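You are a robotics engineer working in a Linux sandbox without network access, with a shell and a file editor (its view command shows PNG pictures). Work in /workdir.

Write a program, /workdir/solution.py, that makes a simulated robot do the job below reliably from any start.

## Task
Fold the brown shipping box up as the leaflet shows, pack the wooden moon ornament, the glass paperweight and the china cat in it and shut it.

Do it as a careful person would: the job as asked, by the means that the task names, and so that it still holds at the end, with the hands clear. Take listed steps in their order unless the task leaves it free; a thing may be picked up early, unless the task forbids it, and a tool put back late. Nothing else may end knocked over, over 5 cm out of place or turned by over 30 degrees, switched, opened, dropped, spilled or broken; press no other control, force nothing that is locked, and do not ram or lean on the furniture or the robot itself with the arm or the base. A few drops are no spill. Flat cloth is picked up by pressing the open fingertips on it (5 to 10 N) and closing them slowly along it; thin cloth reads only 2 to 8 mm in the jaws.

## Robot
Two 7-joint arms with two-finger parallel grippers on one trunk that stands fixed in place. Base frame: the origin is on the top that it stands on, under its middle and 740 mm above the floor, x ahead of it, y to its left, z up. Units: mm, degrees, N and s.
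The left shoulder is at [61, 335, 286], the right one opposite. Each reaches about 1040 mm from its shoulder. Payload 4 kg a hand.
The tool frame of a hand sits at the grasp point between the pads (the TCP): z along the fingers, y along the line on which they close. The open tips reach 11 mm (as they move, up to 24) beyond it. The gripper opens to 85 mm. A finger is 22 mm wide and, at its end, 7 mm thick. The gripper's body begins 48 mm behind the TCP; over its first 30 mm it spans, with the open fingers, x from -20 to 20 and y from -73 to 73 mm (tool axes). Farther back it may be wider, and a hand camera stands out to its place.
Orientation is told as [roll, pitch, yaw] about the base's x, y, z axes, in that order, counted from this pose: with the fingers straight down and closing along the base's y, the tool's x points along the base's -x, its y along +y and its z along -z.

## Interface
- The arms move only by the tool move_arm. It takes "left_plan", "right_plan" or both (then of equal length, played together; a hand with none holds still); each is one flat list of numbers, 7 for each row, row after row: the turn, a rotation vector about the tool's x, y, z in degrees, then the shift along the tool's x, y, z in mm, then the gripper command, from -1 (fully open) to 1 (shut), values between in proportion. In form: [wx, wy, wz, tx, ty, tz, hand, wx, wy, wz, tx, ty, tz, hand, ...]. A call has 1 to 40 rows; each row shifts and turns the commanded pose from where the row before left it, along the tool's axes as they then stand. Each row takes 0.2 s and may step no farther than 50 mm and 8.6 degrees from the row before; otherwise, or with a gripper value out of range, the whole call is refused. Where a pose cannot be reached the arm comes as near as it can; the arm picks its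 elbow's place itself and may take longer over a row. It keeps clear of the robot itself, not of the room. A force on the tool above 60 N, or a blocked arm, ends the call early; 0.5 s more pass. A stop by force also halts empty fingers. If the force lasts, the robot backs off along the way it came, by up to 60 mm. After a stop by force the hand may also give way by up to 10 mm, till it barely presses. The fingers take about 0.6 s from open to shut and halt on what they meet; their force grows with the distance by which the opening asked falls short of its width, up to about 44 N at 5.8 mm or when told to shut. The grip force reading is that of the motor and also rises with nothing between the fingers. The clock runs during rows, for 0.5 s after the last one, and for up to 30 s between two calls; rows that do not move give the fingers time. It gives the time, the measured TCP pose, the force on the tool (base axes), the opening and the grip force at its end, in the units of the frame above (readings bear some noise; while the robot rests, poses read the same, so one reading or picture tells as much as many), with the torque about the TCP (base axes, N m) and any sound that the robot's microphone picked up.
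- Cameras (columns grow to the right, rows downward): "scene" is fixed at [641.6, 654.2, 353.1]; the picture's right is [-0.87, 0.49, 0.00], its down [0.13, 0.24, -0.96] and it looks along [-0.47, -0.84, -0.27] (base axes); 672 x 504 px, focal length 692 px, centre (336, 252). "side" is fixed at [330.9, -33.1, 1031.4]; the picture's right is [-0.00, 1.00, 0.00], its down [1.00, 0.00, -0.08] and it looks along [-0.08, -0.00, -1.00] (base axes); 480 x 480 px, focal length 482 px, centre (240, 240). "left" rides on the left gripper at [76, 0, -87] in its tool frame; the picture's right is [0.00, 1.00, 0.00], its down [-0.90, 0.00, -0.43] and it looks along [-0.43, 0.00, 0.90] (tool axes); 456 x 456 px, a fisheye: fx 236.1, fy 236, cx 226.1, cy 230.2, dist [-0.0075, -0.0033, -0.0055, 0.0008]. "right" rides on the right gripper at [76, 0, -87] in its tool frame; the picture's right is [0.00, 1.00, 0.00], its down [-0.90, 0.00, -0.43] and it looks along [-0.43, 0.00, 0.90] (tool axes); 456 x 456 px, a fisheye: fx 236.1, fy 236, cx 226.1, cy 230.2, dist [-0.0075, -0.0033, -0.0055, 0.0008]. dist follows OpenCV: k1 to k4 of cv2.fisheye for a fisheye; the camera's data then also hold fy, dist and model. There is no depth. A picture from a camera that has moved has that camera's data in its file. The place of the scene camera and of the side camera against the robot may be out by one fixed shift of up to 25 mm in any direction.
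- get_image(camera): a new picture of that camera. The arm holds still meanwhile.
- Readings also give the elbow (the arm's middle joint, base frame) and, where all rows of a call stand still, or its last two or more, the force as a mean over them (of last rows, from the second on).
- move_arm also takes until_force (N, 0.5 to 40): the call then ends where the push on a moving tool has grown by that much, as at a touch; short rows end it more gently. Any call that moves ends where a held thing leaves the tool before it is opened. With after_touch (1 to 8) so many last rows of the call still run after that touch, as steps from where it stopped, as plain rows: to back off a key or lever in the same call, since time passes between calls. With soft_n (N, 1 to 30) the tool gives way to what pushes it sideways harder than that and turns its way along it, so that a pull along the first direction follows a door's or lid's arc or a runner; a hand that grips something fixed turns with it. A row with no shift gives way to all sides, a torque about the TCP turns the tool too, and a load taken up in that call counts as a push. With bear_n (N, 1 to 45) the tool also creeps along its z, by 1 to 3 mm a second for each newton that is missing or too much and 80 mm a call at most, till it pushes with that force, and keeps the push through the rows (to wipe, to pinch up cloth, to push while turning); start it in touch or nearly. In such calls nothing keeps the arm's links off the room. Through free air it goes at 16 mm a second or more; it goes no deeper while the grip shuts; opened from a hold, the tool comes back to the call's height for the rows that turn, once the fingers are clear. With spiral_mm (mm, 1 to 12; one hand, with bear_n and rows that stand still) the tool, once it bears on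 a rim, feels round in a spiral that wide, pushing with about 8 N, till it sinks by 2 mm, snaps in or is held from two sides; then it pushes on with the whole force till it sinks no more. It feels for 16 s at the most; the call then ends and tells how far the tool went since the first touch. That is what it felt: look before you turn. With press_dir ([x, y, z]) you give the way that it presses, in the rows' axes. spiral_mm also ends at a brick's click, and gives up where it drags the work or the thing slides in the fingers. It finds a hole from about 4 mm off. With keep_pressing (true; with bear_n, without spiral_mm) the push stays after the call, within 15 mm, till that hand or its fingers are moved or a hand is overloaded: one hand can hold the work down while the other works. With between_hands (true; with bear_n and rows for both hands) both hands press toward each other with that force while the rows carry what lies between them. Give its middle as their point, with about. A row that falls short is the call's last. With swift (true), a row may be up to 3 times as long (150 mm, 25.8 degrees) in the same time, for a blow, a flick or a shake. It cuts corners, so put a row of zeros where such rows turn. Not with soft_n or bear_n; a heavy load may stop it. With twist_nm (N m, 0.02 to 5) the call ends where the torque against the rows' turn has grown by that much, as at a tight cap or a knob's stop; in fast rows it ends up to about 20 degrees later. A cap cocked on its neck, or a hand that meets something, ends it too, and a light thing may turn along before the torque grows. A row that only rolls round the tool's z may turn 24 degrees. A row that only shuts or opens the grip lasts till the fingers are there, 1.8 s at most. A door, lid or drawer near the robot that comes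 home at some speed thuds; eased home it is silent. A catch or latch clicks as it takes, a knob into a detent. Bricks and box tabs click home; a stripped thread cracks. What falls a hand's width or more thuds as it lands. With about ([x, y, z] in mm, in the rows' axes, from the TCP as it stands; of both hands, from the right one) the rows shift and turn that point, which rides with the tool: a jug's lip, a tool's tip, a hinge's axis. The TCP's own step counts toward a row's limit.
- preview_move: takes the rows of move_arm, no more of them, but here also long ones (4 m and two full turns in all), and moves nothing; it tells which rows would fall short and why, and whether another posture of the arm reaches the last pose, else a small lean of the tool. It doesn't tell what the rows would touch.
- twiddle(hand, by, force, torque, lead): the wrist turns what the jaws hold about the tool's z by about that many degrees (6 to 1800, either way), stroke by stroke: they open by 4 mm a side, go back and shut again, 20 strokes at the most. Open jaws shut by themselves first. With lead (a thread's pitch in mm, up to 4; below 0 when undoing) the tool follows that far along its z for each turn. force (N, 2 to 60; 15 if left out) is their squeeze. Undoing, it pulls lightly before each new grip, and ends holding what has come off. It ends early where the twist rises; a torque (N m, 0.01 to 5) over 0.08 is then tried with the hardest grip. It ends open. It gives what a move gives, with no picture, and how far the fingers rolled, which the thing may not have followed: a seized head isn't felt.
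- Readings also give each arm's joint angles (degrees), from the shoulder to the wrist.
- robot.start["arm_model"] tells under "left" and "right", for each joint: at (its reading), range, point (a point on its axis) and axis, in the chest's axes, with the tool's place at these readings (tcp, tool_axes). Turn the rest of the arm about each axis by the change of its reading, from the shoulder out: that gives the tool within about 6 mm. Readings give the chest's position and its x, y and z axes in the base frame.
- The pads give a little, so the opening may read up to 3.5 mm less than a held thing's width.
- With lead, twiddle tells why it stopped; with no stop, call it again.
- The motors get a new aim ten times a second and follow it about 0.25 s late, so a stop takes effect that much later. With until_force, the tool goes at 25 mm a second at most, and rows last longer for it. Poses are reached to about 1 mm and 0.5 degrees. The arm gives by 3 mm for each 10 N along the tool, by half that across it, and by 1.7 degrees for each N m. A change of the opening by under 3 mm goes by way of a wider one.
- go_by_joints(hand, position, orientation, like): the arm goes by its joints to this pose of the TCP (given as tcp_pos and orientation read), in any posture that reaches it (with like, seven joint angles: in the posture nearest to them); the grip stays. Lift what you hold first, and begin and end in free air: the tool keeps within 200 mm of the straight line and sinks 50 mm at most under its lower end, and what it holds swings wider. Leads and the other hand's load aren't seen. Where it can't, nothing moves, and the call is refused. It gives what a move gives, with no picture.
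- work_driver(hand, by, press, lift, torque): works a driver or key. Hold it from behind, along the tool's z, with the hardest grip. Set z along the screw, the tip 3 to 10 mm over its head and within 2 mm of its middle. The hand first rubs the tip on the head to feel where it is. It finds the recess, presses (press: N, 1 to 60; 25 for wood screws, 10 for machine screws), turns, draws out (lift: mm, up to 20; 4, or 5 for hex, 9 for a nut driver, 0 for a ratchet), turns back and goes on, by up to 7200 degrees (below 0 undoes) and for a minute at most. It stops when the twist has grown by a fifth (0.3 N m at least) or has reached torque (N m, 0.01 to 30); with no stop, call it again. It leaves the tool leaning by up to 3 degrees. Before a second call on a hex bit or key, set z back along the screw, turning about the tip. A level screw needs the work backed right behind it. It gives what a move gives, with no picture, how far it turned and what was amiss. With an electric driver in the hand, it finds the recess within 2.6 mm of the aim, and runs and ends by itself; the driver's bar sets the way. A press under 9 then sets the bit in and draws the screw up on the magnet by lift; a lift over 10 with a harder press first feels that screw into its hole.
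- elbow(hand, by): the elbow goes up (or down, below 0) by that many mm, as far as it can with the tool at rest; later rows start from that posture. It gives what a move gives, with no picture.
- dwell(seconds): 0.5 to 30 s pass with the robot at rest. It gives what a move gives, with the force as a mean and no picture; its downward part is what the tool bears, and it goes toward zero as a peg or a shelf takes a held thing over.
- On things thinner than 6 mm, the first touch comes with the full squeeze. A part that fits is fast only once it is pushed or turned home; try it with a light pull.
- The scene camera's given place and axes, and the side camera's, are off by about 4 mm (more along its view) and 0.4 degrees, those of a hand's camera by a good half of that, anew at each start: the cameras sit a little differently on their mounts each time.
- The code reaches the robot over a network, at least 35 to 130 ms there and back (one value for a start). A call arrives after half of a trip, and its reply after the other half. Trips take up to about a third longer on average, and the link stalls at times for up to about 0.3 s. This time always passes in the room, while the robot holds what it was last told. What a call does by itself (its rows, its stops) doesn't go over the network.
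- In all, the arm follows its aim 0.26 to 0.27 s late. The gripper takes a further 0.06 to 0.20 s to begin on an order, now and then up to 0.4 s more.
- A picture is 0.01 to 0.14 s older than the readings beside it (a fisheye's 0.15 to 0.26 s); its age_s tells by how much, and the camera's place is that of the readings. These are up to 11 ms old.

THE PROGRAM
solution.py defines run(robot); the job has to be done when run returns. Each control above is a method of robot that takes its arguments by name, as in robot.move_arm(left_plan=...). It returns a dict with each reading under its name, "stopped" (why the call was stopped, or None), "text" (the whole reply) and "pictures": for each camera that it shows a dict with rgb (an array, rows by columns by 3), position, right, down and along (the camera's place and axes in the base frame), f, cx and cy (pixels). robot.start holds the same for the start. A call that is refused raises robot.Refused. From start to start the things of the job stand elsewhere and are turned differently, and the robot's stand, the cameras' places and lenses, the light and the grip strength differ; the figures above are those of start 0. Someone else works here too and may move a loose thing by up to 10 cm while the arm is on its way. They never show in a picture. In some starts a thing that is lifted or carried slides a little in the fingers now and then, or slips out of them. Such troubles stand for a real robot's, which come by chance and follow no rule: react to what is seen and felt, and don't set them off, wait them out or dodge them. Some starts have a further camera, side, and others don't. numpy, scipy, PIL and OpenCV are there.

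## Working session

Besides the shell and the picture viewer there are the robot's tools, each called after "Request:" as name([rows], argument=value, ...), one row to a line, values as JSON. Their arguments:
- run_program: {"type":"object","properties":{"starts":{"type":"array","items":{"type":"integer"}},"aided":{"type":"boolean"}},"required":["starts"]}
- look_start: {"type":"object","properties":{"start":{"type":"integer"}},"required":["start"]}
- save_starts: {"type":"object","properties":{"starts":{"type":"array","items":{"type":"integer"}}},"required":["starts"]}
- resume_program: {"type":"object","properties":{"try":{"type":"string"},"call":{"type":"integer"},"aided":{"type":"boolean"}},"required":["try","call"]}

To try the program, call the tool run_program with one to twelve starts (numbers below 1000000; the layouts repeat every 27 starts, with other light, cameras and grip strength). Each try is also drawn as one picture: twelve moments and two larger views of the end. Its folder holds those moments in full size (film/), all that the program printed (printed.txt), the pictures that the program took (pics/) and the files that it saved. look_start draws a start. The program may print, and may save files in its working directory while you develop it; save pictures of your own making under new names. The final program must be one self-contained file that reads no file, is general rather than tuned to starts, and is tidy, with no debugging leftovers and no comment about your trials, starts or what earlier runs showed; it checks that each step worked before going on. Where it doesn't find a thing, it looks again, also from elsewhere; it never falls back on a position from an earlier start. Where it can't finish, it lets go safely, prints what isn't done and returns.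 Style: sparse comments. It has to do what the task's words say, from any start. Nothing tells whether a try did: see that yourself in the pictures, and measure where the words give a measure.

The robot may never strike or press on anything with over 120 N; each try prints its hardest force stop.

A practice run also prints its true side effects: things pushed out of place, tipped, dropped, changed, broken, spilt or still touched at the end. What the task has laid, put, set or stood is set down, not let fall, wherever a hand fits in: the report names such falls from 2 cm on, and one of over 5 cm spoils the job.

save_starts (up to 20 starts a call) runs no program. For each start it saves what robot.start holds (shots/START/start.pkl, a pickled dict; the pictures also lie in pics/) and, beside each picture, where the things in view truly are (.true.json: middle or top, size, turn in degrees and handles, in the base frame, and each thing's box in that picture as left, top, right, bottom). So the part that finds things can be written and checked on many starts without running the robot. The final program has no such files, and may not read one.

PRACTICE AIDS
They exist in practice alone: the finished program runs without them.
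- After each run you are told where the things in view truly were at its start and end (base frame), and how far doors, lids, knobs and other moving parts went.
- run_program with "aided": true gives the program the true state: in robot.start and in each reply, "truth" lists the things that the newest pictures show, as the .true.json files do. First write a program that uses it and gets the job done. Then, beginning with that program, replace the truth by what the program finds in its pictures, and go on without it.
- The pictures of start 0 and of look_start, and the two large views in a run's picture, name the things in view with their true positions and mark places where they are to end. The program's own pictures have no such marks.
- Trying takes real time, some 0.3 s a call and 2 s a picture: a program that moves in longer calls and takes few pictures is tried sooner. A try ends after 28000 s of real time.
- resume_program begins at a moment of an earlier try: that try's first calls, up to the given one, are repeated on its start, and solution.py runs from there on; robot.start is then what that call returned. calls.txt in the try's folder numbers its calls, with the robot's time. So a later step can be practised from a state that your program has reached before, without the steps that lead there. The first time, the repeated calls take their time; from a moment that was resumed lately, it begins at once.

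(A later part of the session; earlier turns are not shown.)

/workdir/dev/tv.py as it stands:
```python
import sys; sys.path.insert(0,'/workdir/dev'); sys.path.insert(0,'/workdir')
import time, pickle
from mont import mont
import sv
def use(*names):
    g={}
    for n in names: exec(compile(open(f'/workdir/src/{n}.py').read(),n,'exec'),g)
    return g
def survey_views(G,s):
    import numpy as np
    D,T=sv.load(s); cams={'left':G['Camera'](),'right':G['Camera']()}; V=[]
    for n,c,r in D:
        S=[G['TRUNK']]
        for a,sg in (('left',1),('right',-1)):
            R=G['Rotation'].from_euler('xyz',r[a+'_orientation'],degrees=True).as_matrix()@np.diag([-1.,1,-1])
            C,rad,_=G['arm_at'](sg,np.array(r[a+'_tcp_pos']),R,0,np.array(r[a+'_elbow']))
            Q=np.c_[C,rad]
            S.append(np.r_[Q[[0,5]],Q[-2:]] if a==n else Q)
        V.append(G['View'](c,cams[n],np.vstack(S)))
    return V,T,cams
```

```bash
cd /workdir; sed -n 1,420p src/g_steps.py
```

```text
# The steps

HOVER = 110


def holding(spots, card):
    ways = styles(spot=spots, yaw=any_yaw(90), lean=leans(20))
    return Role(ways, lambda way: [reach_to((*way.spot, z), way.yaw, way.lean) for z in (HOVER, 3)], card, bears=True)


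class Step:
    """A step of the job. The working hand makes the fold while the other holds the box down.

    Subclasses give the name, the crease angles that result, the ways of each hand and the motion.
    """
    result, help, press, hold_height, gap, hover = {}, None, 42, 3, 0, HOVER
    footing = np.array([(x, y, 0) for x in (-60, 60) for y in (-50, 50)], float)

    def prepare(self, before):
        """Works out the card's shapes during the step, from its shape before."""
        self.before, self.after = before, before.folded(self.result)
        self.swept = np.vstack([shape.raised()[::2] for shape in self.shapes()])

    def shapes(self):
        return [self.before, self.after]

    def card_except(self, *names):
        return self.before.folded(dict.fromkeys(names, 0)).raised()

    @cached_property
    def hands_apart(self):
        if not self.help:
            return AMPLE
        (work, a), (helper, b) = (hand_at(role.p, role.axes, role.gap) for role in (self.work, self.help))
        return np.array([apart(way[:, None, None], a, helper, b).min((0, 2)) for way in work])

    def starts(self, plan):
        """The poses, in the box's frame, from which the two hands begin."""
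        return raised_to(self.path(plan.work)[0], self.hover), self.help and raised_to(self.hold_pose(plan.help), HOVER)

    def hold_pose(self, way):
        return reach_to((*way.spot, self.hold_height), way.yaw, way.lean)

    def consider(self, job):
        """Takes in whatever else than the box the step depends on."""

    def attempt(self, job):
        """One go at the step. Returns whether the pictures then show it done."""
        plan = arrange(self, job.box, job.room, job.arms)
        job.note('plan', step=self.name, plan=plan)
        if min(plan.margin, setting(self, job.box, job.room)) < LEAST:
            raise Trouble('there is no room for it')
        if not job.begin(plan, [pose and job.box.pose(pose) for pose in self.starts(plan)], self.gap):
            raise Trouble('the box was moved')
        try:
            self.perform(job, plan)
            job.box = job.box.folded(self.result)
        except Trouble as trouble:
            print(f'While {self.name}: {trouble}.')
        job.lift_hands(plan.side)
        job.locate(job.look())
        self.work.costs[self.work.ways.index(plan.work)] += 4
        return self.done(job)

    def perform(self, job, plan):
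        worker, helper = job.arms[plan.side], job.arms[-plan.side]
        if self.help:
            job.hold(helper, self.hold_pose(plan.help), self.press)
        self.motion(job, worker, plan.work)

    def role(self, ways, card):
        def whole(path):
            return [raised_to(path[0], self.hover), *path, raised_to(path[-1], HOVER)]

        return Role(ways, lambda way: whole(self.path(way)), card, self.gap)


class Crease(Step):
    """Catches a flat panel by its edge, lifts it and bends it far enough to stay at its angle."""

    def __init__(self, name, panel, middle, width, offsets, bend, rest, spots):
        self.name, self.panel, self.width, self.bend, self.offsets, self.spots = name, panel, width, bend, offsets, spots
        self.result = self.at(rest)
        self.frame = Frame(*middle, bearing(vec(*PANELS[panel][2])))
        self.footing = self.frame.point([(width + 32, 0, 0), (-100, 0, 0)])

    def at(self, angle):
        """The crease angles with the panel at this one. Ears that hang on it get splayed by the table."""
        return {self.panel: angle} | {name: -30 * (angle > 50) for name, panel in PANELS.items() if panel[0] == self.panel}

    def shapes(self):
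        return [self.before.folded(self.at(angle)) for angle in (45, 90, self.bend)]

    @cached_property
    def work(self):
        ways = styles(along=self.offsets, yaw={0: 0, 180: .5}, tilt=tilts(12, 22))
        return self.role(ways, self.before.raised())

    @cached_property
    def help(self):
        spots = {tuple(self.frame.point([*spot, 0])[:2]): cost for spot, cost in self.spots.items()}
        return holding(spots, np.vstack([shape.raised() for shape in self.shapes()]))

    def pose(self, way, out, z, lean=6):
        return self.frame.pose(reach_to((out, way.along, z), way.yaw, (-lean, way.tilt), (-11, 0)))

    def path(self, way):
        end = self.width * cosd(self.bend)
        return [self.pose(way, self.width + 9, 0), self.pose(way, .7 * self.width, .7 * self.width),
                self.pose(way, end, 25, 0), self.pose(way, end, 15, 0)]

    def motion(self, job, arm, way):
        w, k, angle = self.width, self.width / 45.5, job.box.angles[self.panel]
        outward = job.box.axes @ self.frame.axes[:, 0]
        ground = beyond = 0

        def stroke(*points):
            job.move(arm, *[job.box.pose(self.pose(way, out + beyond, z + ground, *lean)) for out, z, *lean in points])

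        if angle < 22:
            ground = job.touch(arm, job.box.pose(self.pose(way, w + 9, 0)))
            out = w - 13
            stroke((w + 4, -.5), (w - .5, -1), (w - 6.5, -1.5), (out, -2))
            for _ in range(3):
                lack = 21 - arm.force @ outward
                if lack > 2:
                    out -= min(8, lack)
                    stroke((out, -2))
            give = arm.lag @ outward
            beyond = out + give - w
            job.note('edge', beyond=beyond, give=give, ground=ground, force=arm.force @ outward)
            if arm.force @ outward < 13 or not -16 < beyond < 8:
                raise Trouble('the finger missed the edge')
            stroke(*[(w * cosd(t) - give * share, w * sind(t) - 2) for t, share in
                     ((3, 1), (6, 1), (10, 1), (14, 1), (18, 1), (22, 1), (26, .95), (31, .85), (36, .75), (42, .6))])
        else:
            stroke((w * cosd(angle) + 14, 60, 3), (w * cosd(angle) + 12, min(29 * k, w * sind(angle) - 10), 3))
        stroke(*[(out * k, 29 * k, lean) for out, lean in ((19, 5), (14, 4), (9, 2), (4, 0), (-2, 0))
                 if out * k < w * cosd(angle) + 10])
        if self.bend > 135:
            out, z = -.85 * w - 10, w * sind(self.bend) + 1
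            stroke(*[(u * k, v * k, 0) for u, v in ((-9, 30), (-17, 30), (-27, 28), (-38, 24))],
                   *[(out, max(z, v * k), 0) for v in (20, 13, 0)])
            job.dwell(6)
            stroke(*[(u * k, v * k, 0) for u, v in ((-36, 26), (-23, 34), (-9, 38), (6, 38), (21, 38))])
        else:
            job.dwell(1)
            stroke(*[(out, 24, 0) for out in (6, 12, 20, 30, 40)])

    def done(self, job):
        job.choose([self.at(angle) for angle in range(0, 125, 5)])
        return job.box.angles[self.panel] > (74 if self.bend > 135 else 28)


class Ear(Step):
    """Sweeps one of the side walls' ears round into the box."""
    press = 15

    def __init__(self, name, panel, across, end):
        self.name, self.panel, self.across, self.end, self.result = name, panel, across, end, {panel: 90}

    def shapes(self):
        return [self.before.folded({self.panel: angle}) for angle in (-35, 30, 90, 150)]

    @cached_property
    def work(self):
        # A hand that leans onto the ear's top edge tips the wall, and the ear then digs into the card below.
        away = {lean: cost for lean, cost in leans(14, 26).items() if toward(15) * (self.across, self.end) @ lean >= 0}
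        return self.role(styles(yaw={0: 0, 90: 1, 180: 0, 270: 1}, lean=away), self.card_except(self.panel))

    @cached_property
    def help(self):
        spots = {(x, y): abs(x) / 40 for x, y in ((0, 220), (-55, 190), (55, 190), (0, -150), (-60, -150), (60, -150))}
        return holding(spots | {(0, -self.end * 30): 1}, np.vstack([shape.raised() for shape in self.shapes()]))

    def pose(self, way, angle, clear):
        along, behind = vec(-self.across * sind(angle), self.end * cosd(angle)), vec(self.across * cosd(angle), self.end * sind(angle))
        half = np.abs(vec(*behind, 0) @ down(way.yaw)[:, :2]) @ (11, 4.6)
        slant = min(0, behind @ way.lean) * -.3
        spot = vec(self.across * 100, self.end * 73.4) + 40 * along + (1.5 + half + slant + clear) * behind
        return reach_to((*spot, 9 + norm(vec(*way.lean)) / 7), way.yaw, way.lean)

    def beside_wall(self, way, x):
        return reach_to((self.across * x, self.end * 58, 35), way.yaw, way.lean, (-self.across * (4.6 if way.yaw % 180 else 11), 0))

    def path(self, way):
        return [*(self.pose(way, angle, 0) for angle in (-50, 20, 90, 150)), self.beside_wall(way, 114)]

    def motion(self, job, arm, way):
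        first = min(job.box.angles[self.panel], 40) - 12

        def stroke(angles, clear):
            job.move(arm, *[job.box.pose(self.pose(way, angle, clear)) for angle in angles])

        start = job.box.pose(self.pose(way, first, 10))
        job.move(arm, raised_to(start, 65), raised_to(start, 30), start, step=20, rest=0)
        stroke(np.linspace(first + 5, max(30, first + 10), 5), -1)
        job.note('ear', force=job.box.axes.T @ arm.force)
        if norm(arm.force) > 7:
            stroke([15, 0], 6)
            raise Trouble('the ear caught on the card')
        stroke(np.linspace(45, 150, 9), -1)
        job.dwell(3)
        stroke(np.linspace(150, 80, 5), 2)
        # The wall has given way outward, and only an upright one will stop the front.
        outside, upright = (job.box.pose(self.beside_wall(way, x)) for x in (114, 94.5))
        job.move(arm, raised_to(arm.aim, 65), raised_to(outside, 65), outside, upright, step=20)
        job.note('upright', force=job.box.axes.T @ arm.force)
        job.dwell(1.5)
        job.move(arm, outside, step=10)

    def done(self, job):
        return job.measure(self.panel, range(-50, 111, 10)) > 55


def on_front(angles, reach=44):
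    """Where a point of the inner wall is, this far from the rim, as the front's three creases bend: y and z."""
    slopes, lengths = np.cumsum(angles), vec(45, 6.7, reach)
    return vec(-76.5 - lengths @ cosd(slopes), lengths @ sind(slopes))


class FrontUp(Step):
    """One open finger lifts the front's free edge by friction, so that the other gets under it and raises it."""
    name, result, gap = 'raising the front', {'front': 48, 'rim': 2, 'inner': 1}, WIDE
    footing = np.array([(-90, -205, 0), (90, -205, 0), (0, 60, 0)], float)

    def shapes(self):
        return [self.before.folded({'front': angle}) for angle in (20, 50, 95)]

    @cached_property
    def work(self):
        return self.role(styles(hand={1: 0, -1: 0}, yaw={-90: 0, 90: .5}, lean={0: 0, 10: 4, -10: 6}), ())

    @cached_property
    def help(self):
        spots = {(0, 50): 0, (-40, 50): 1, (40, 50): 1, (0, 25): 0, (-45, 20): 1, (45, 20): 1}
        return holding(spots, np.vstack([shape.raised() for shape in self.shapes()]))

    @staticmethod
    def pose(way, finger, y, z, roll=0, skew=0):
        k = way.hand
        pose = reach_to((0, 0, z), way.yaw, (-k * roll, way.lean), (finger * k * 45.5, 11), OPEN_TIP)
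        return Frame(k * (43 + finger * 45.5), y, k * skew).pose(pose)

    def path(self, way):
        return [self.pose(way, 1, -183, 0), self.pose(way, -1, -140, 50), self.pose(way, -1, -76, 64)]

    def motion(self, job, arm, way):
        def stroke(*poses, spin=8):
            job.move(arm, *[job.box.pose(self.pose(way, *pose)) for pose in poses], spin=spin)

        def edge(angles, push, drop=0):
            return on_front(angles) + (push + 1.2, ground - drop)

        angle = job.box.angles['front']
        if angle < 18:
            ground = job.touch(arm, job.box.pose(self.pose(way, 1, -183, 0, -1, 4)))
            y = -174
            stroke(*[(1, u, ground - .3, -1, 4) for u in (-180, -177, y)])
            while arm.force @ job.box.axes[:, 1] > -4 and y < -163:
                y += 2
                stroke((1, y, ground - .3, -1, 4))
            force = -arm.force @ job.box.axes[:, 1]
            push = y + 171 + (9 - force) / 1.35
            job.note('front edge', y=y, force=force, push=push, ground=ground)
            stroke((1, *edge((0, 0, 0), push, 1), -1, 4), *[(1, *edge((t, t, t), push), -1, 4) for t in (2, 4, 6)])
            stroke((1, *edge((6, 6, 6), push), 8, 4), spin=5)
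            drop = 91 * sind(8)
            stroke((1, *edge((6, 6, 6), push), 8, 0), (-1, *edge((6, 6, 6), push, drop), 8, -3), spin=2)
            stroke((-1, *edge((10, 9, 8), push - .5, drop), 4, -3), (-1, *edge((15, 12, 11), push - .5, drop), 0, -2),
                   *[(-1, *edge((t, 14, 12), push - .5, drop + more)) for t, more in ((22, 0), (30, 0), (40, 3), (50, 8))])
        else:
            y, z = -76.5 - 95 * cosd(angle), max(6, min(64, 95 * sind(angle) - 20))
            stroke((-1, y - 14, 90), (-1, y - 14, z), (-1, y + 8, z))
        stroke((-1, -112, 68), (-1, -98, 66), (-1, -86, 64), (-1, -76, 64))
        job.dwell(3)
        stroke((-1, -100, 60), (-1, -135, 55), (-1, -165, 55), (-1, -180, 60))

    def done(self, job):
        return job.measure('front', range(0, 91, 8)) > 32


class RollOver(Step):
    """Bends the front's rim and inner wall over the ears, so that their creases take a set."""
    name, result, press, hover = 'rolling the front over', {'front': 54, 'rim': 55, 'inner': 25}, 28, 120
    SHAPES = [dict(front=front, rim=rim, inner=inner) for front in (20, 38, 52)
              for rim, inner in ((1, 1), (20, 1), (42, 2), (55, 25), (58, 45), (90, 10))]

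    def shapes(self):
        return [self.before, self.before.folded({'front': 92, 'rim': 30, 'inner': 5}), self.before.folded({'front': 90, 'rim': 90})]

    @cached_property
    def work(self):
        return self.role(styles(x={0: 0, 15: 1.5, -15: 1.5}, yaw={-90: 0, 90: .5}, tilt=tilts(12, 24)), ())

    @cached_property
    def help(self):
        spots = {(0, 58): 0, (-40, 55): 1, (40, 55): 1, (0, 100): 3}
        return holding(spots, np.vstack([shape.raised() for shape in self.shapes()]))

    @staticmethod
    def pose(way, y, z, lean=0):
        return reach_to((way.x, y, z), way.yaw, (way.tilt, lean))

    @staticmethod
    def bends(box):
        return vec(*(box.angles[name] for name in ('front', 'rim', 'inner')))

    def swing(self, box, reach, behind, onward):
        """A fingertip's way down behind the inner wall, along with it till the front stands, and on through these points."""
        front, *rest = self.bends(box)
        y = min(on_front((front - 12, *rest), length)[0] for length in (reach, 44)) - 6 - behind
        points = [(y, 105), (y, on_front((front - 6, *rest), reach)[1])]
        points += [on_front((angle, *rest), reach) + (-behind, 1.5) for angle in np.linspace(front, 88, 4)]
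        return points + [point for point in onward if point[0] > points[-1][0]]

    def path(self, way):
        return [self.pose(way, -172, 56), self.pose(way, -80, 84), self.pose(way, -30, 68),
                self.pose(way, -28, 35, 12), self.pose(way, -46, 15, 12)]

    def motion(self, job, arm, way):
        def stroke(*points):
            job.move(arm, *[job.box.pose(self.pose(way, *point, 12)) for point in points], step=6)
            job.note('roll', at=points[-1], force=job.box.axes.T @ arm.force)

        onward = (-73, 84), (-59, 80), (-51, 75), (-44, 71), (-37, 69), (-30, 68)
        job.move(arm, *[job.box.pose(self.pose(way, *point)) for point in self.swing(job.box, 30, 11, onward)], step=20)
        # The edge now lies under the fingertip, which draws the front back off the ears. Pressing on these rights the sides.
        stroke((-31, 67))
        stroke((-35, 63), (-38, 58), (-38, 53), (-37, 47), (-36, 41), (-36, 35))
        for _ in range(3):
            stroke((-36, 54), (-28, 54))
            stroke((-28, 35), (-30, 27))
            if norm(arm.force) < 14:
                break
        else:
            stroke((-30, 60))
            raise Trouble('the inner wall lay on the ears')
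        stroke((-34, 20), (-40, 16), (-46, 15))
        job.dwell(2)
        stroke((-30, 28), (-30, 45))

    def done(self, job):
        job.choose(self.SHAPES)
        return self.bends(job.box)[1:].sum() > 60


class LockFront(RollOver):
    """Takes the inner wall down with one finger, squeezes it to the front and presses the rim till the tabs are home."""
    name, result, gap = 'locking the front', {'front': 89, 'rim': 89, 'inner': 90}, 45

    @cached_property
    def work(self):
        return self.role(styles(x={0: 0, 15: 1, -15: 1}, yaw={0: 0, 180: 0}, tilt=tilts(12, 24)), ())

    def pose(self, way, y, z, gap=gap):
        """By the inner finger's pad."""
        return super().pose(way, y - gap / 2, z + abs(way.tilt) / 5)

    def path(self, way):
        return [self.pose(way, -112, 60), self.pose(way, -40, 35), self.pose(way, -50, 5), self.pose(way, -68, 5, 9)]

    def motion(self, job, arm, way):
        def stroke(*points, step=8):
            job.move(arm, *[job.box.pose(self.pose(way, *point, max(arm.opening, 9))) for point in points], step=step)
            job.note('roll', at=points[-1], force=job.box.axes.T @ arm.force, gap=arm.gap)
            if norm(arm.force) > 26:
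                raise Trouble('the inner wall jammed')

        onward = [(-60, 55), (-48, 50)]
        stroke(*(self.swing(job.box, 22, 4.6, onward) if job.box.angles['inner'] < 70 else [(-48, 105), (-48, 50)]), step=20)
        stroke((-42, 43), (-40, 35))
        stroke((-40, 26), (-43, 18))
        stroke((-46, 11), (-49, 5))
        for arm.opening, y, z in ((36, -53, 4.5), (28, -57, 4.5), (0, -68, 5.5), (0, -68, 5.5)):
            stroke((y, z))
        if arm.gap > 12:
            stroke((-68, 11), step=2)
        squeezed = arm.gap < 12
        job.grip(arm, 22 if squeezed else self.gap)
        job.lift(arm, 70)
        if not squeezed:
            raise Trouble('the inner wall would not come to the front')
        arm.opening = 0
        job.touch(arm, job.box.pose(reach_to((way.x, -73, 48 + abs(way.tilt) / 5), way.yaw, (way.tilt, 0))), above=10)
        for _ in range(7):
            if arm.force[2] < 26:
                job.move(arm, shifted(arm.aim, -3 * UP))
        job.note('rim', z=tip_of(arm.pose)[2], force=arm.force, clicks=job.clicks)

    def done(self, job):
        if job.choose([self.result, *self.SHAPES]) or job.clicks < 2:
            return False
        job.box = job.box.folded(self.result)
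        return True


def lid_edge(way, angle, lean, drop=15):
    """A closed hand behind the far edge of the lid, with the back and lid raised as one."""
    return reach_to((way.x, 76.5 + 189 * cosd(angle), 1.5 + 189 * sind(angle) - drop), way.yaw, (way.tilt, lean), (0, -11))


class BackUp(Step):
    """Lifts the lid by its flap, then pushes the back up from behind so that it stays raised."""
    name, result, press, gap = 'raising the back', {'back': 41}, 25, 30

    def shapes(self):
        return [self.before.folded({'back': angle}) for angle in (0, 30, 60, 90)]

    @cached_property
    def work(self):
        return self.role(styles(x={0: 0, 35: 1, -35: 1}, grip={0: 0, 180: 0}, yaw={90: 0, -90: 4}, tilt=tilts(14, 28)), ())

    @cached_property
    def help(self):
        return holding({(0, -20): 0, (-35, -20): .5, (35, -20): .5}, np.vstack([shape.raised() for shape in self.shapes()]))

    @staticmethod
    def pinch(way, angle):
        p, axes = reach_to((way.x, 261, 20), way.grip, (way.tilt, -8), end=14 * UP)
```

```bash
cd /workdir; sed -n 421,722p src/g_steps.py; cat dev/patch.py; cat build.py; cat last.sh lg.sh res.sh
```

```text
        hinge = vec(way.x, 76.5, 1.5)
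        return hinge + turn(X, angle) @ (p - hinge) * (1 + angle / 1500), turn(X, .9 * angle) @ axes

    def path(self, way):
        return [self.pinch(way, 0), self.pinch(way, 36), lid_edge(way, 5, 0), lid_edge(way, 50, 8), lid_edge(way, 94, 16)]

    def motion(self, job, arm, way):
        def stroke(*poses, **options):
            job.move(arm, *[job.box.pose(pose) for pose in poses], **options)

        angle = job.box.angles['back']
        if angle < 6:
            stroke(raised_to(self.pinch(way, 0), 55), self.pinch(way, 0), step=15, rest=0)
            job.grip(arm, 0)
            if not 1 < arm.gap < 7:
                job.grip(arm, self.gap)
                raise Trouble('the fingers missed the flap')
            stroke(*[self.pinch(way, t) for t in range(4, 37, 4)])
            job.dwell(3)
            stroke(*[self.pinch(way, t) for t in range(32, 15, -4)])
            job.grip(arm, self.gap)
            job.move(arm, shifted(arm.aim, -55 * arm.aim[1][:, 2]), rest=0)
            angle = 7
        start = shifted(lid_edge(way, angle, 0), 16 * Y)
        arm.opening = 0
        job.travel({arm: job.box.pose(raised_to(start, 110 + 2 * angle))})
        stroke(start, *[lid_edge(way, t, max(0, t - 40) / 3.4) for t in (7, 12, 17, 23, 30, 40, 50, 60, 70, 80, 88, 94) if t >= angle], step=30)
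        job.dwell(5)
        stroke(*[lid_edge(way, t, max(0, t - 40) / 4) for t in (80, 70, 60, 50, 40, 32)], shifted(lid_edge(way, 32, 0), vec(0, 20, 70)))

    def done(self, job):
        return job.measure('back', range(0, 71, 5)) > 28


class Pack(Step):
    """Takes an ornament and sets it down in the box. The hand keeps its lean, so the ornament stays upright."""
    gap, LEANS = 70, tilts(12, 24, 34, 44)

    def __init__(self, ornament):
        self.name, self.ornament = f'packing the {ornament.name}', ornament

    @staticmethod
    def grasp(frame, yaw, lean, z):
        return frame.pose(reach_to((0, 0, z + 13 + abs(lean) / 7), yaw, toward(yaw, lean), end=10 * UP))

    @cached_property
    def work(self):
        slot = Frame(*self.ornament.slot, 0)
        ways = styles(yaw=any_yaw(180 if abs(slot.origin[0]) > 20 else 90), lean=self.LEANS)
        return Role(ways, lambda way: [self.grasp(slot, way.yaw, way.lean, z) for z in (65, 3)], self.before.raised(), self.gap)

    def consider(self, job):
        """Finds each arm's best grasp for each lean, with the ornament where it now stands."""
        place, turns = self.ornament.place, self.ornament.turns
        if place:
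            skews = {yaw: abs(wrap(yaw * 360 / turns)) * turns / 360 * (turns > 10) for yaw in range(0, 360, 15)}
            ways = styles(yaw={yaw: min(skew / 4, 9) for yaw, skew in skews.items() if skew < 20 or turns > 90}, lean=dict.fromkeys(self.LEANS, 0))
            role = Role(ways, lambda way: [self.grasp(place, way.yaw, way.lean, z) for z in (85, 0)], gap=self.gap, with_box=False)
            job.update_room(self.ornament)
            self.grasps = {}
            for side, arm in job.arms.items():
                rated = role.rate(side, None, job.room, arm)
                order = (rated.margins - rated.costs).argsort()
                best = {role.ways[k].lean: (role.ways[k].yaw, rated.margins[k] - role.ways[k].cost) for k in order}
                self.grasps[side] = {lean: yaw for lean, (yaw, _) in best.items()}
                self.work.limits[side] = vec(*[best[way.lean][1] for way in self.work.ways])
            job.update_room()

    def free_slot(self, job):
        others = [job.box.local(other.place.origin)[:2] for other in job.ornaments if other.packed]
        slots = vec(*product(range(-60, 61, 4), range(-22, 39, 6)))
        room = np.min([np.full(len(slots), 62), *(norm(slots - other) for other in others)], 0)
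        return slots[(room - norm(slots - self.ornament.slot) / 20).argmax()]

    def approach(self, job):
        """Brings an open hand over the ornament, as often as it turns out to stand elsewhere."""
        ornament = self.ornament
        for _ in range(4):
            expected = ornament.place or job.search(ornament)
            self.consider(job)
            plan = arrange(self, job.box, job.room, job.arms)
            job.note('carry', plan=plan, yaw=plan.margin > LEAST and self.grasps[plan.side][plan.work.lean])
            if plan.margin < LEAST:
                raise Trouble('no hand can get at it')
            arm, yaw = job.arms[plan.side], self.grasps[plan.side][plan.work.lean]
            arm.opening = 78
            over = self.grasp(expected, yaw, plan.work.lean, 85)
            drop = self.grasp(job.box.inner(*ornament.slot, 0), plan.work.yaw, plan.work.lean, 65)
            job.travel({job.arms[-plan.side]: job.clear_of(arm, between(over, [drop], 150, 40) + [over]), arm: over})
            place = job.sight(ornament, job.look(arm))
            if place and norm(place.origin - expected.origin) < 20:
                turned = wrap((place.yaw - expected.yaw) * 360 / ornament.turns) * ornament.turns / 360
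                if abs(turned) < 16:
                    return plan, Frame(*place.origin[:2], expected.yaw + turned * (ornament.turns > 10) + yaw)
        raise Trouble('it was not where it was last seen')

    def take(self, job, arm, spot, lean):
        ornament = self.ornament
        job.move(arm, self.grasp(spot, 0, lean, 42), step=25)
        if not job.sight(ornament, job.look(arm)) or norm(ornament.place.origin - spot.origin) > 9:
            raise Trouble('it was moved')
        if job.move(arm, self.grasp(spot, 0, lean, 0), step=5, until_force=5):
            raise Trouble('a finger came down on something')
        job.grip(arm, 0)
        job.note('grasp', gap=arm.gap, force=arm.force)
        if not ornament.width - 7 < arm.gap < 62:
            raise Trouble('the fingers missed it')
        arm.carrying = True
        job.update_room(ornament)
        job.move(arm, self.grasp(spot, 0, lean, 16), step=8)

    def attempt(self, job):
        plan, spot = self.approach(job)
        arm, way, slot = job.arms[plan.side], plan.work, self.free_slot(job)

        def setting(z):
            return self.grasp(job.box.inner(*slot, 0), way.yaw, way.lean, z + 3)

        try:
            self.take(job, arm, spot, way.lean)
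            width = arm.gap
            for _ in range(3):
                job.travel({arm: setting(62)})
                if arm.gap < width - 8:
                    raise Trouble('it slipped out of the fingers')
                if job.locate(job.look()) < 10:
                    break
            job.move(arm, setting(62), setting(22), step=15, rest=1)
            job.move(arm, setting(-6), step=3, until_force=2.5)
            job.note('set', z=arm.pose[0][2] - setting(0)[0][2], gap=arm.gap)
            self.ornament.place, arm.carrying = job.box.inner(*slot, way.yaw), False
            job.grip(arm, width + 12)
            job.move(arm, setting(20), setting(100), step=20)
        except Trouble as trouble:
            print(f'While {self.name}: {trouble}.')
            job.put_down(arm)
            job.lift(arm, HOVER)
        job.locate(job.look())
        return self.done(job)

    def done(self, job):
        place = self.ornament.place and job.sight(self.ornament, job.views)
        x, y = job.box.local(place.origin)[:2] if place else (999, 999)
        self.ornament.packed = abs(x) < 70 and -40 < y < 52
        job.update_room()
        return self.ornament.packed


class Preclose(Step):
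    """Bends the lid over the box, up to where its wings would meet the sides, so that its crease takes a set."""
    name, result, press, hold_height, hover = 'creasing the lid', {'back': 49, 'lid': 28}, 20, 48, 170

    def shapes(self):
        return [self.before, self.before.folded({'back': 80}), self.before.folded({'back': 90, 'lid': 50})]

    @cached_property
    def work(self):
        return self.role(styles(x={0: 0, 30: 1, -30: 1}, yaw={90: 0, -90: 4}, tilt=tilts(14, 28)), ())

    @cached_property
    def help(self):
        ways = styles(x={0: 0, 45: .5, -45: .5}, yaw={-90: 0}, tilt=tilts(15, 28), lean={-4: 2, -12: 0, -22: 1})
        return Role(ways, lambda way: [raised_to(self.hold_pose(way), HOVER), self.hold_pose(way)])

    def hold_pose(self, way):
        return reach_to((way.x, -74, 48), way.yaw, (way.tilt, way.lean), (0, 11))

    @staticmethod
    def on_lid(way, slope):
        return reach_to((way.x, 78 - 120 * cosd(slope) + 1.5 * sind(slope), 46.5 + 120 * sind(slope) + 1.5 * cosd(slope)),
                        way.yaw, (way.tilt, 15), (0, -11))

    def path(self, way):
        return [shifted(lid_edge(way, 30, 0), 14 * Y), lid_edge(way, 70, 12), self.on_lid(way, 80), self.on_lid(way, 40)]

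    def motion(self, job, arm, way):
        def stroke(*poses):
            job.move(arm, *[job.box.pose(pose) for pose in poses])

        stroke(self.path(way)[0], *[lid_edge(way, t, t / 6) for t in (40, 50, 60, 70, 80)],
               *[self.on_lid(way, slope) for slope in (95, 85, 75, 65, 55, 48, 43, 39)])
        job.dwell(6)
        stroke(*[self.on_lid(way, slope) for slope in (45, 55, 65, 75, 85, 95, 105)], lid_edge(way, 60, 10),
               shifted(lid_edge(way, 60, 10), vec(0, 20, 60)))

    def done(self, job):
        job.measure('lid', range(0, 51, 6))
        return job.box.angles['back'] + job.box.angles['lid'] > 58


class TuckWings(Step):
    """Both hands squeeze the wings in and carry the lid down till the wings are inside the walls."""
    name, result, hover = 'tucking the wings in', {'back': 76, 'lid': 76, 'wing+': 88, 'wing-': 88}, 190

    def shapes(self):
        return [self.before, self.before.folded({'back': 75, 'lid': 45}), self.after]

    def hand(self, across):
        return self.role(styles(across={across: 0}, yaw={0: 0, 180: 0}, tilt=tilts(16, 30)), ())

    work = cached_property(lambda self: self.hand(1))
    help = cached_property(lambda self: self.hand(-1))

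    @staticmethod
    def pose(way, back, lid, half, depth, tilt, lean):
        slope, k = back + lid, way.across
        y, z = vec(76.5, 1.5) + toward(back, 45) + toward(slope, 92) + toward(slope + 90, depth)
        p, axes = reach_to((0, 0, 0), way.yaw, (lean * k, 0), (-11 * k, 0))
        pitch = turn(X, -np.clip(tilt + way.tilt, -36, 36))
        return vec(k * half, y, z) + pitch @ p, pitch @ axes

    def path(self, way):
        return [self.pose(way, 49, 28, 138, 0, -23, 3), self.pose(way, 49, 28, 95, 17, -23, 14),
                self.pose(way, 80, 45, 95, 17, -5, 14), self.pose(way, 90, 74, 95, 17, 0, 14), self.pose(way, 90, 74, 115, 17, 0, 14)]

    def starts(self, plan):
        return [raised_to(self.path(way)[0], self.hover) for way in (plan.work, plan.help)]

    def perform(self, job, plan):
        ways = {job.arms[plan.side]: plan.work, job.arms[-plan.side]: plan.help}
        back, lid = job.box.angles['back'], job.box.angles['lid']
        wing, tilt = min(job.box.angles['wing+'], job.box.angles['wing-'], 50) - 5, max(-30, min(0, 54 - back - lid))

        def stroke(*points, step=45):
            job.play({arm: between(arm.aim, [job.box.pose(self.pose(way, *point)) for point in points], step) for arm, way in ways.items()})
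            job.note('tuck', at=points[-1], forces=[job.box.axes.T @ arm.force for arm in ways])

        def depth(angle):
            return 15 - 37.4 * (1 - sind(angle))

        stroke((back, lid, 108 + 37.4 * cosd(wing), depth(wing), tilt, 3), step=20)
        stroke(*[(back, lid, 96 + 37.4 * cosd(t) - 3.5 * k, depth(t), tilt, 3)
                 for k, t in zip(np.linspace(0, 1, 9), np.linspace(wing, 90, 9))])
        half = 92.5
        stroke((back, lid, half, 17, tilt, 14))
        for _ in range(2):
            half = 95.3 - np.mean([way.across * arm.lag @ job.box.axes[:, 0] for arm, way in ways.items()])
            stroke((back, lid, half, 17, tilt, 14))
        if min(way.across * arm.force @ job.box.axes[:, 0] for arm, way in ways.items()) < 2:
            stroke((back, lid, 135, 10, tilt, 8))
            raise Trouble('the fingers missed the wings')
        stroke(*[(back + (90 - back) * k, lid + (48 - lid) * k, half, 17, tilt * (1 - k), 14) for k in np.linspace(0, 1, 15)[1:]])
        for angle in (54, 60, 66, 74):
            stroke((90, angle - 3, half, 17, 0, 14), (90, angle, half, 17, 0, 14))
            if sum(arm.force[2] for arm in ways) > 14:
                break
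        stroke(*[(90, angle, out, 17, 0, 14) for out in (96, 102, 115)])

    def done(self, job):
        return job.choose([self.after.angles, self.before.angles]) == 0


class Shut(Step):
    """Presses the lid home."""
    name, result, hover = 'shutting the lid', {'back': 90, 'lid': 91}, 150

    @cached_property
    def work(self):
        return self.role(styles(yaw=any_yaw(45), lean=leans(15)), ())

    @staticmethod
    def pose(way, z):
        return reach_to((0, -40, z + norm(vec(*way.lean)) / 7), way.yaw, way.lean)

    def path(self, way):
        return [self.pose(way, 120), self.pose(way, 45)]

    def motion(self, job, arm, way):
        job.move(arm, job.box.pose(self.pose(way, 120)), job.box.pose(self.pose(way, 85)), step=15)
        for z in (75, 65, 58, 52, 47, 43):
            job.move(arm, job.box.pose(self.pose(way, z)), step=5)
            job.note('shut', z=z, force=arm.force)
            if arm.force[2] > 12:
                break
        self.home = job.box.pose(self.pose(way, 49))[0][2] > arm.pose[0][2]
        job.dwell(3)
        job.move(arm, shifted(arm.aim, 25 * UP), step=5)

    def done(self, job):
        return self.home and job.choose([self.after.angles, self.before.angles]) == 0


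def all_steps(things):
    """The job's steps, in groups within which the order is free."""
    floor = {(x, y): (159 + x) / 25 + abs(y) / 40 for x in (-159, -125, -99) for y in (0, 45, -45)}
    lid = {(-140, 0): 0, (-140, -45): 1, (-140, 35): 1, (-110, -50): 2, (-110, 35): 2}
    walls = [Crease(f'folding the {name} side up', 'side' + tag, (99 * s, 0), 45.5, {0: 0, 35: 2, -35: 2}, 156, 87, floor)
             for name, tag, s in (('right', '+', 1), ('left', '-', -1))]
    ears = [Ear(f'folding the {name} {end} ear in', f'{end} ear{tag}', s, e)
            for end, e in (('front', -1), ('back', 1)) for name, tag, s in (('right', '+', 1), ('left', '-', -1))]
    wings = [Crease(f'creasing the {name} wing', 'wing' + tag, (94.6 * s, 207), 37.4, {0: 0, 20: 1.5, -20: 1.5}, 92, 46,
                    {(u, v * s): cost for (u, v), cost in lid.items()}) for name, tag, s in (('right', '+', 1), ('left', '-', -1))]
    flap = Crease('creasing the flap', 'flap', (0, 264.6), 38.4, {0: 0, 40: 1, -40: 1}, 171, 98,
                  {(-125, 0): 0, (-125, 45): 1, (-125, -45): 1})
    groups = [walls, ears, [FrontUp()], [RollOver()], [LockFront()], wings + [flap], [BackUp()], *([Pack(thing)] for thing in things),
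              [Preclose()], [TuckWings()], [Shut()]]
    shape = Box(0, 0, 0)
    for group in groups:
        before, shape = shape, shape.folded({name: angle for step in group for name, angle in step.result.items()})
        for step in group:
            step.prepare(shape.folded({name: before.angles[name] for name in step.result}))
    return groups


# ---- development only ----
import pickle as _pickle, time as _time, builtins as _builtins, traceback as _tb
_LOG = open('log.txt', 'a')
_B = 'brown shipping box'
_SHORT = {'right side':'RS','left side':'LS','right front ear':'RFE','left front ear':'LFE','right back ear':'RBE','left back ear':'LBE','front wall':'FW','wall top':'WT','inner wall':'IW','back wall':'BW','lid':'LID','lid flap':'FL','right lid wing':'RW','left lid wing':'LW'}
_MINE = dict(zip(['side+','side-','front ear+','front ear-','back ear+','back ear-','front','rim','inner','back','lid','flap','wing+','wing-'], _SHORT.values()))
_S = SimpleNamespace(truth={}, calls=0, time=0, looks=0, job=None)
def _take(r):
    t = r.get('truth') or ()
    for x in (t['things'] if isinstance(t, dict) else t): _S.truth[x['name']] = x
def _fmt(v):
    if isinstance(v, Box): return '[%.0f %.0f %.1f' % tuple(v.place) + ''.join(f' {k}={v.angles[n]:.0f}' for n, k in _MINE.items() if abs(v.angles[n]) > .7) + ']'
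    if isinstance(v, Frame): return '[%.0f %.0f %.0f]' % (*v.origin[:2], v.yaw)
    if isinstance(v, SimpleNamespace): return '{' + ' '.join(f'{k}={_fmt(x)}' for k, x in vars(v).items() if k != 'cost') + '}'
    if isinstance(v, (float, np.floating)): return f'{v:.2f}' if abs(v) < 1 else f'{v:.1f}' if abs(v) < 60 else f'{v:.0f}'
    if isinstance(v, (tuple, list, np.ndarray)): return '(' + ','.join(f'{x:.0f}' if isinstance(x, (float, np.floating)) else _fmt(x) for x in v) + ')'
    return str(v)
def _log(*a):
    _LOG.write(f'#{_S.calls} {_S.time:.0f}s ' + ' '.join(map(str, a)) + '\n'); _LOG.flush()
def print(*a):
    _log('PRINT', *a); _builtins.print(*a)
def _true():
    t = _S.truth.get(_B)
    if not t: return ''
    H = {_SHORT[n[19:]]: u['now'] for n, u in _S.truth.items() if n.startswith(_B) and 'now' in u and n[19:] in _SHORT}
    return 'TRUE [%.0f %.0f %.1f' % (*t['centre'][:2], t['yaw']) + (f" tilt={t['tilt']}" if t['tilt'] else '') + ''.join(f' {k}={H[k]:.0f}' for k in _SHORT.values() if abs(H.get(k, 0)) > .7) + ']'
def _note(self, tag, **k):
    extra = ''
    if tag in ('locate', 'tuck', 'roll', 'push', 'rim', 'shut', 'survey', 'upright'): extra = _true()
    if tag == 'sight' and k['name'] in _S.truth: t = _S.truth[k['name']]; extra = f"TRUE {t['centre']} {t['yaw']} {t['tilt']}"
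    _log(tag, *[f'{n}={_fmt(v)}' for n, v in k.items()], extra)
Job.note = _note
_call = Hands.call
def _logged_call(self, control, **a):
    r = _call(self, control, **a)
    _S.job = self; _S.calls += control != 'preview_move' or 1; _S.time = r.get('time_s', _S.time)
    _take(r)
    if r.get('stopped') and 'changed by as much' not in r['stopped']: _log('STOP', r['stopped'])
    for l in r['text'].split('\n'):
        if l.startswith('heard') or ('short by' in l and shortfalls({'text': l}) and max(m for _, m in shortfalls({'text': l})) > 3): _log(control, l[:260])
    return r
Hands.call = _logged_call
_look = Hands.look
def _saved_look(self, *arms):
    views = _look(self, *arms); _S.looks += 1
    pics = [(dict(v.lens, rgb=cv2.imencode('.png', v.lens['rgb'])[1]), [a.name for a in self.arms.values() if a.camera is v.camera][0], v.camera.mount, np.r_[v.camera.table, v.camera.card], np.packbits(v.clear)) for v in views]
    box = self.box and (self.box.place, self.box.angles)
    _pickle.dump(dict(pics=pics, box=box, truth=dict(_S.truth), call=_S.calls, poses={a.name: a.pose for a in self.arms.values()}), open('look%03d.pkl' % _S.calls, 'wb'))
    return views
Hands.look = _saved_look
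def _saved_attempt(step, self):
    state = dict(box=(self.box.place, self.box.angles), step=step.name, clicks=self.clicks, cams={s: (a.camera.mount, np.r_[a.camera.table, a.camera.card]) for s, a in self.arms.items()},
                 things=[(o.place and (*o.place.origin[:2], o.place.yaw), o.packed) for o in self.ornaments], arms={s: (a.aim, a.opening, a.pressing) for s, a in self.arms.items()})
    _pickle.dump(state, open('state%03d.pkl' % _S.calls, 'wb'))
    ok = type(step)._attempt(step, self); _log('DONE' if ok else 'FAILED', step.name, _fmt(self.box), _true()); return ok
for _c in (Step, Pack): _c._attempt, _c.attempt = _c.attempt, _saved_attempt
_survey = Job.survey
def _saved_survey(self):
    _survey(self)
    self.note('survey', box=self.box, front=self.room.front, things=[o.place for o in self.ornaments], true=[_S.truth.get(o.name, {}).get('centre', ()) for o in self.ornaments])
    _pickle.dump(dict(things=np.clip(self.room.things / 2, 0, 255).astype(np.uint8), front=self.room.front, box=self.box.place, ornaments=[o.place and (*o.place.origin[:2], o.place.yaw) for o in self.ornaments]), open('room.pkl', 'wb'))
Job.survey = _saved_survey
_run = run
def run(robot):
    _take(robot.start)
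    try: _run(robot)
    except Exception: _log('CRASH', _tb.format_exc()); raise
    _log('END', _true(), 'cpu', round(_time.process_time()))
_all_steps = all_steps
def all_steps(things):
    return _all_steps(things)[:globals().get('GROUPS')]
"""python3 build.py [dev] -> solution.py"""
import sys, glob
text = '\n\n'.join(open(f).read().rstrip('\n') + '\n' for f in sorted(glob.glob('/workdir/src/*.py')))
for extra in sys.argv[1:]:
    text += open(f'/workdir/dev/{extra}.py').read()
open('/workdir/solution.py', 'w').write(text)
compile(text, 'solution.py', 'exec')
print(len(text.split('\n')), 'lines')
# usage: last.sh [n] [pattern to drop]
cd /workdir; date; for d in $(ls -d runs/* | tail -${1:-1}); do echo $d; grep -v -E "${2:-locate|choose}" $d/log.txt | sed -E 's/ \[[^]]*\] TRUE/ TRUE/; s/plan=\{score=[^ ]* //; s/ (RS|LS|RFE|LFE|RBE|LBE)=(8[3-9]|9[0-3])//g; s/(folding|creasing) the //' | cut -c1-170 | tail -${3:-70}; done
# usage: lg.sh RUN FROM TO [drop pattern] [width]
cd /workdir; awk -v a=$2 -v b=$3 '{n=substr($1,2)+0; if (n>=a && n<=b) print}' runs/$1*/log.txt | grep -v -E "${4:-locate|choose}" | sed -E 's/plan=\{score=[^ ]* //; s/ (RS|LS|RFE|LFE|RBE|LBE)=(8[4-9]|9[0-3])//g; s/(folding|creasing) the //' | cut -c1-${5:-190}
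# usage: res.sh RUN CALL NGROUPS [experiment file]
cd /workdir; python3 build.py patch resume $4 >/dev/null; echo "RESUME = ('$1', $2, $3)" >> solution.py
```

```bash
cd /workdir; ls runs | tail -8; cat dev/ed.py; cat dev/mock.py | head -120; cat dev/mk.sh
```

```text
063_start48
064_start48
065_start29
065_start43
065_start46
065_start48
066_start29
067_start46
def sub(p,old,new,cnt=1):
    p='/workdir/src/'+p+'.py' if '/' not in p else p
    s=open(p).read(); assert old in s,(p,old); open(p,'w').write(s.replace(old,new,cnt))
def span(p,a,b,new):
    p='/workdir/src/'+p+'.py' if '/' not in p else p
    s=open(p).read(); i=s.index(a); j=s.index(b,i) if b else len(s); open(p,'w').write(s[:i]+new+s[j:])
"""Kinematic dry run of the planner on saved surveys: python3 mock.py 29 35"""
from tv import *
G=use('a_base','b_model','c_sight','d_room','e_robot','f_plan','g_steps','h_job'); globals().update(G)
np.set_printoptions(precision=0,suppress=True,linewidth=200)
import os
def fmt(v):
    if isinstance(v,SimpleNamespace): return '{'+' '.join(f'{k}={fmt(x)}' for k,x in vars(v).items() if k!='cost')+'}'
    if isinstance(v,(float,np.floating)): return f'{v:.0f}'
    if isinstance(v,(tuple,list,np.ndarray)): return '('+','.join(fmt(x) for x in v)+')'
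    return str(v)
class Mock(Job):
    def __init__(s,start):
        D,T=sv.load(start); s.start=start
        super().__init__(SimpleNamespace(start=D[-1][2])); s.rows=0; s.worst={}; s.quiet=set(); s.log=[]
    def survey(s):
        f=f'/tmp/sv{s.start}.pkl'
        V,T,cams=survey_views(G,s.start); t=T['brown shipping box']; s.box=Box(*t['centre'][:2],t['yaw']); learn_colours(V,s.box)
        for o in s.ornaments: o.place=Frame(*T[o.name]['centre'][:2],T[o.name]['yaw'])
        if os.environ.get('AWAY'):
            s.room.map(V,s.box,[o.place.origin for o in s.ornaments])
            for o,p in zip(s.ornaments,eval(os.environ['AWAY'])): o.place=Frame(*p,0)
            s.update_room()
        else: s.room.map(V,s.box,[o.place.origin for o in s.ornaments])
        s.trail=[s.box]; s.spots=[o.place.origin for o in s.ornaments]
    def note(s,tag,**k):
        if tag in ('plan','place','slide','carry'): s.log.append(f'{tag} '+' '.join(fmt(v) for v in k.values()) if tag!='slide' or '-v' in sys.argv else f"slide   {fmt(k['stop'])} m{k['plan'].margin:.0f}")
        if tag in('plan','carry'): s.step=k.get('step',len(s.log)); s.margins=getattr(s,'margins',[])+[round(k['plan'].margin)]
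        if tag=='slide': s.trail.append(s.box.moved(k['stop']))
    def play(s,paths,rest=2,**o):
        n=max(map(len,paths.values())); s.rows+=n+rest+3
        for a,p in paths.items():
            for (u,A),(v,B) in zip([a.aim]+p,p): assert norm(v-u)<50 and norm(twist(A,B))<8.6,(norm(v-u),norm(twist(A,B)))
            m,C,r=s.room.margin(a.side,*stacked(p),a.gap); b=s.arms[-a.side]
            if b not in paths: m=np.minimum(m,apart(C,r,*b.spheres()))
            key=getattr(s,'step','-')
            if m.min()<-12 and '-v' in sys.argv: k=m.argmin(); d=s.room.distance(C[k])-r; s.log.append(f'LOW {a.name} {m.min():.0f} at {fmt(tip_of(p[k]))} {k}/{len(p)} room {d.min():.0f}@{d.argmin()} slack {arm_at(a.side,*p[k],0)[2]:.0f} {sys._getframe(1).f_code.co_name} {sys._getframe(2).f_code.co_name}')
            s.worst[key]=min(s.worst.get(key,99),m.min())
            a.aim=a.pose=p[-1]; a.elbow=arm_at(a.side,*a.pose,0)[0][-3]; a.gap=a.opening if not a.carrying else a.gap
        return False
    def touch(s,a,pose,**k): s.move(a,pose); return 0
    def grip(s,a,g):
        a.opening=g; a.gap=g or (46 if tip_of(a.aim)[2]<15 else 3)
    def dwell(s,t): s.rows+=5*t
    def routes(s,legs,card):
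        r=super().routes(legs,card)
        if not r and '-v' in sys.argv: s.log.append('NOROUTE '+' '.join(f'{a.name} {fmt(as_state(a.side,a.aim))}->{fmt(as_state(a.side,p))}' for a,p in legs))
        return r
    def reaches(s,p): return True
    def look(s,*a): return []
    def locate(s,v,far=False): return 0
    def sight(s,o,v): return o.place
def _perform(step,s,plan):
    w,h=s.arms[plan.side],s.arms[-plan.side]
    if isinstance(step,TuckWings): s.play({a:between(a.aim,[s.box.pose(p) for p in step.path(y)]) for a,y in ((w,plan.work),(h,plan.help))}); return
    if step.help: s.move(h,s.box.pose(step.hold_pose(plan.help)))
    s.move(w,*[s.box.pose(p) for p in step.path(plan.work)])
for c in (Crease,Ear,FrontUp,RollOver,LockFront,BackUp,Preclose,TuckWings,Shut): c.perform=_perform; c.done=lambda s,j:True
if __name__=='__main__':
    verbose='-v' in sys.argv
    for st in [int(a) for a in sys.argv[1:] if a!='-v']:
        t0=time.time(); j=Mock(st); G['Job']=lambda r:j; print('==',st,st%27); run(None)
        if verbose: print('\n'.join(j.log))
        else: print('\n'.join(l for l in j.log if l.startswith(('place','slide'))).replace('\nslide  ',' >')[:1200])
        from plot import plot; cv2.imwrite(f'/tmp/mock{st}.png',plot(G,j.room,j.trail,j.spots,f'{st} L{st%27}'))
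        print('margins',j.margins); print('worst',[round(v) for v in j.worst.values()],'rows',j.rows,'cpu',round(time.time()-t0))
# usage: mk.sh starts... ; runs the dry run on two CPUs
cd /workdir/dev; export OMP_NUM_THREADS=1 OPENBLAS_NUM_THREADS=1
echo "$@" | tr ' ' '\n' | xargs -P2 -I{} sh -c 'timeout 500 python3 mock.py {} > /tmp/mock{}.txt 2>&1'
for s in "$@"; do cut -c1-170 /tmp/mock$s.txt | uniq; done
```

```bash
cd /workdir; grep -n -E "roll|rim|DONE|FAILED|PRINT|STOP" runs/065_start43/log.txt | sed -n '10,70p' | sed -E 's/ (RS|LS|RFE|LFE|RBE|LBE)=(8[4-9]|9[0-3])//g' | cut -c1-200
```

```text
70:#212 399s roll at=(-36,35) force=(0,-1,10) TRUE [289 272 157.0 FW=77 WT=82 IW=33]
71:#213 401s roll at=(-28,54) force=(-0,0,0) TRUE [289 272 157.0 FW=51 WT=45 IW=13]
72:#214 403s roll at=(-30,27) force=(-0,0,-0) TRUE [289 272 157.0 FW=51 WT=45 IW=13]
73:#215 405s roll at=(-46,15) force=(-0,-0,0) TRUE [289 272 157.0 FW=51 WT=45 IW=13]
74:#217 410s roll at=(-30,45) force=(0,-0,-0) TRUE [289 272 157.0 FW=51 WT=45 IW=13]
78:#222 415s FAILED rolling the front over [290 271 157.1 FW=52 WT=43 IW=2] TRUE [289 272 157.0 FW=51 WT=45 IW=13]
79:#222 415s plan step=rolling the front over plan={score=11.3 margin=20.0 side=1 work={x=15 yaw=-90 tilt=-12} help={spot=(0,100) yaw=180 lean=(14,14)}} 
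82:#233 433s roll at=(-31,67) force=(0,-0,0) TRUE [289 273 157.0 FW=51 WT=45 IW=13]
83:#234 435s roll at=(-36,35) force=(0,-0,-0) TRUE [289 273 157.0 FW=51 WT=45 IW=13]
84:#235 438s roll at=(-28,54) force=(0,0,-0) TRUE [289 273 157.0 FW=51 WT=45 IW=13]
85:#236 440s roll at=(-30,27) force=(-0,0,-0) TRUE [289 273 157.0 FW=51 WT=45 IW=13]
86:#237 442s roll at=(-46,15) force=(-0,-0,0) TRUE [289 273 157.0 FW=51 WT=45 IW=13]
87:#239 447s roll at=(-30,45) force=(-0,-0,-0) TRUE [289 273 157.0 FW=51 WT=45 IW=13]
91:#244 452s FAILED rolling the front over [289 272 157.2 FW=52 WT=43 IW=2] TRUE [289 272 157.0 FW=51 WT=45 IW=13]
92:#244 452s plan step=rolling the front over plan={score=11.3 margin=20.0 side=1 work={x=-15 yaw=-90 tilt=-12} help={spot=(0,100) yaw=180 lean=(14,14)}} 
95:#256 471s roll at=(-31,67) force=(-0,-0,-0) TRUE [289 273 157.0 FW=51 WT=45 IW=13]
96:#257 474s roll at=(-36,35) force=(-0,-0,0) TRUE [289 273 157.0 FW=51 WT=45 IW=13]
97:#258 476s roll at=(-28,54) force=(-0,-0,0) TRUE [289 273 157.0 FW=51 WT=45 IW=13]
98:#259 478s roll at=(-30,27) force=(0,-0,0) TRUE [289 273 157.0 FW=51 WT=45 IW=13]
99:#260 480s roll at=(-46,15) force=(-0,-0,0) TRUE [289 273 157.0 FW=51 WT=45 IW=13]
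100:#262 486s roll at=(-30,45) force=(-0,-0,0) TRUE [289 274 157.0 FW=51 WT=45 IW=13]
104:#267 490s FAILED rolling the front over [290 273 157.1 FW=52 WT=43 IW=2] TRUE [289 273 157.0 FW=51 WT=45 IW=13]
105:#267 490s plan step=rolling the front over plan={score=8.8 margin=20.0 side=1 work={x=0 yaw=-90 tilt=-12} help={spot=(0,100) yaw=180 lean=(14,14)}} 
108:#279 508s roll at=(-31,67) force=(-0,-0,0) TRUE [290 274 157.0 FW=51 WT=45 IW=13]
109:#280 511s roll at=(-36,35) force=(-0,-0,-0) TRUE [290 274 157.0 FW=51 WT=45 IW=13]
110:#281 514s roll at=(-28,54) force=(0,0,0) TRUE [290 274 157.0 FW=51 WT=45 IW=13]
111:#282 516s roll at=(-30,27) force=(-0,-0,-0) TRUE [290 274 157.0 FW=51 WT=45 IW=13]
112:#283 518s roll at=(-46,15) force=(-0,0,0) TRUE [290 274 157.0 FW=51 WT=45 IW=13]
113:#285 523s roll at=(-30,45) force=(0,0,0) TRUE [290 274 157.0 FW=51 WT=45 IW=13]
117:#290 528s FAILED rolling the front over [290 274 157.1 FW=52 WT=43 IW=2] TRUE [290 274 157.0 FW=51 WT=45 IW=13]
118:#290 528s plan step=rolling the front over plan={score=7.3 margin=20.0 side=1 work={x=-15 yaw=-90 tilt=-12} help={spot=(0,100) yaw=180 lean=(14,14)}} 
121:#302 546s roll at=(-31,67) force=(-0,-1,0) TRUE [290 275 157.0 FW=51 WT=45 IW=13]
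122:#303 549s roll at=(-36,35) force=(0,0,-0) TRUE [290 275 157.0 FW=51 WT=45 IW=13]
123:#304 551s roll at=(-28,54) force=(-0,0,0) TRUE [290 275 157.0 FW=51 WT=45 IW=13]
124:#305 553s roll at=(-30,27) force=(-0,0,0) TRUE [290 275 157.0 FW=51 WT=45 IW=13]
125:#306 556s roll at=(-46,15) force=(0,0,0) TRUE [290 276 157.0 FW=51 WT=45 IW=13]
126:#308 561s roll at=(-30,45) force=(0,0,0) TRUE [290 276 157.0 FW=51 WT=45 IW=13]
130:#313 565s FAILED rolling the front over [291 275 157.0 FW=52 WT=43 IW=2] TRUE [290 275 157.0 FW=51 WT=45 IW=13]
131:#313 565s PRINT Stopped, as repeated tries failed. Not done: rolling the front over, locking the front, creasing the right wing, creasing the left wing, creasing the flap, raising the back, packin
```

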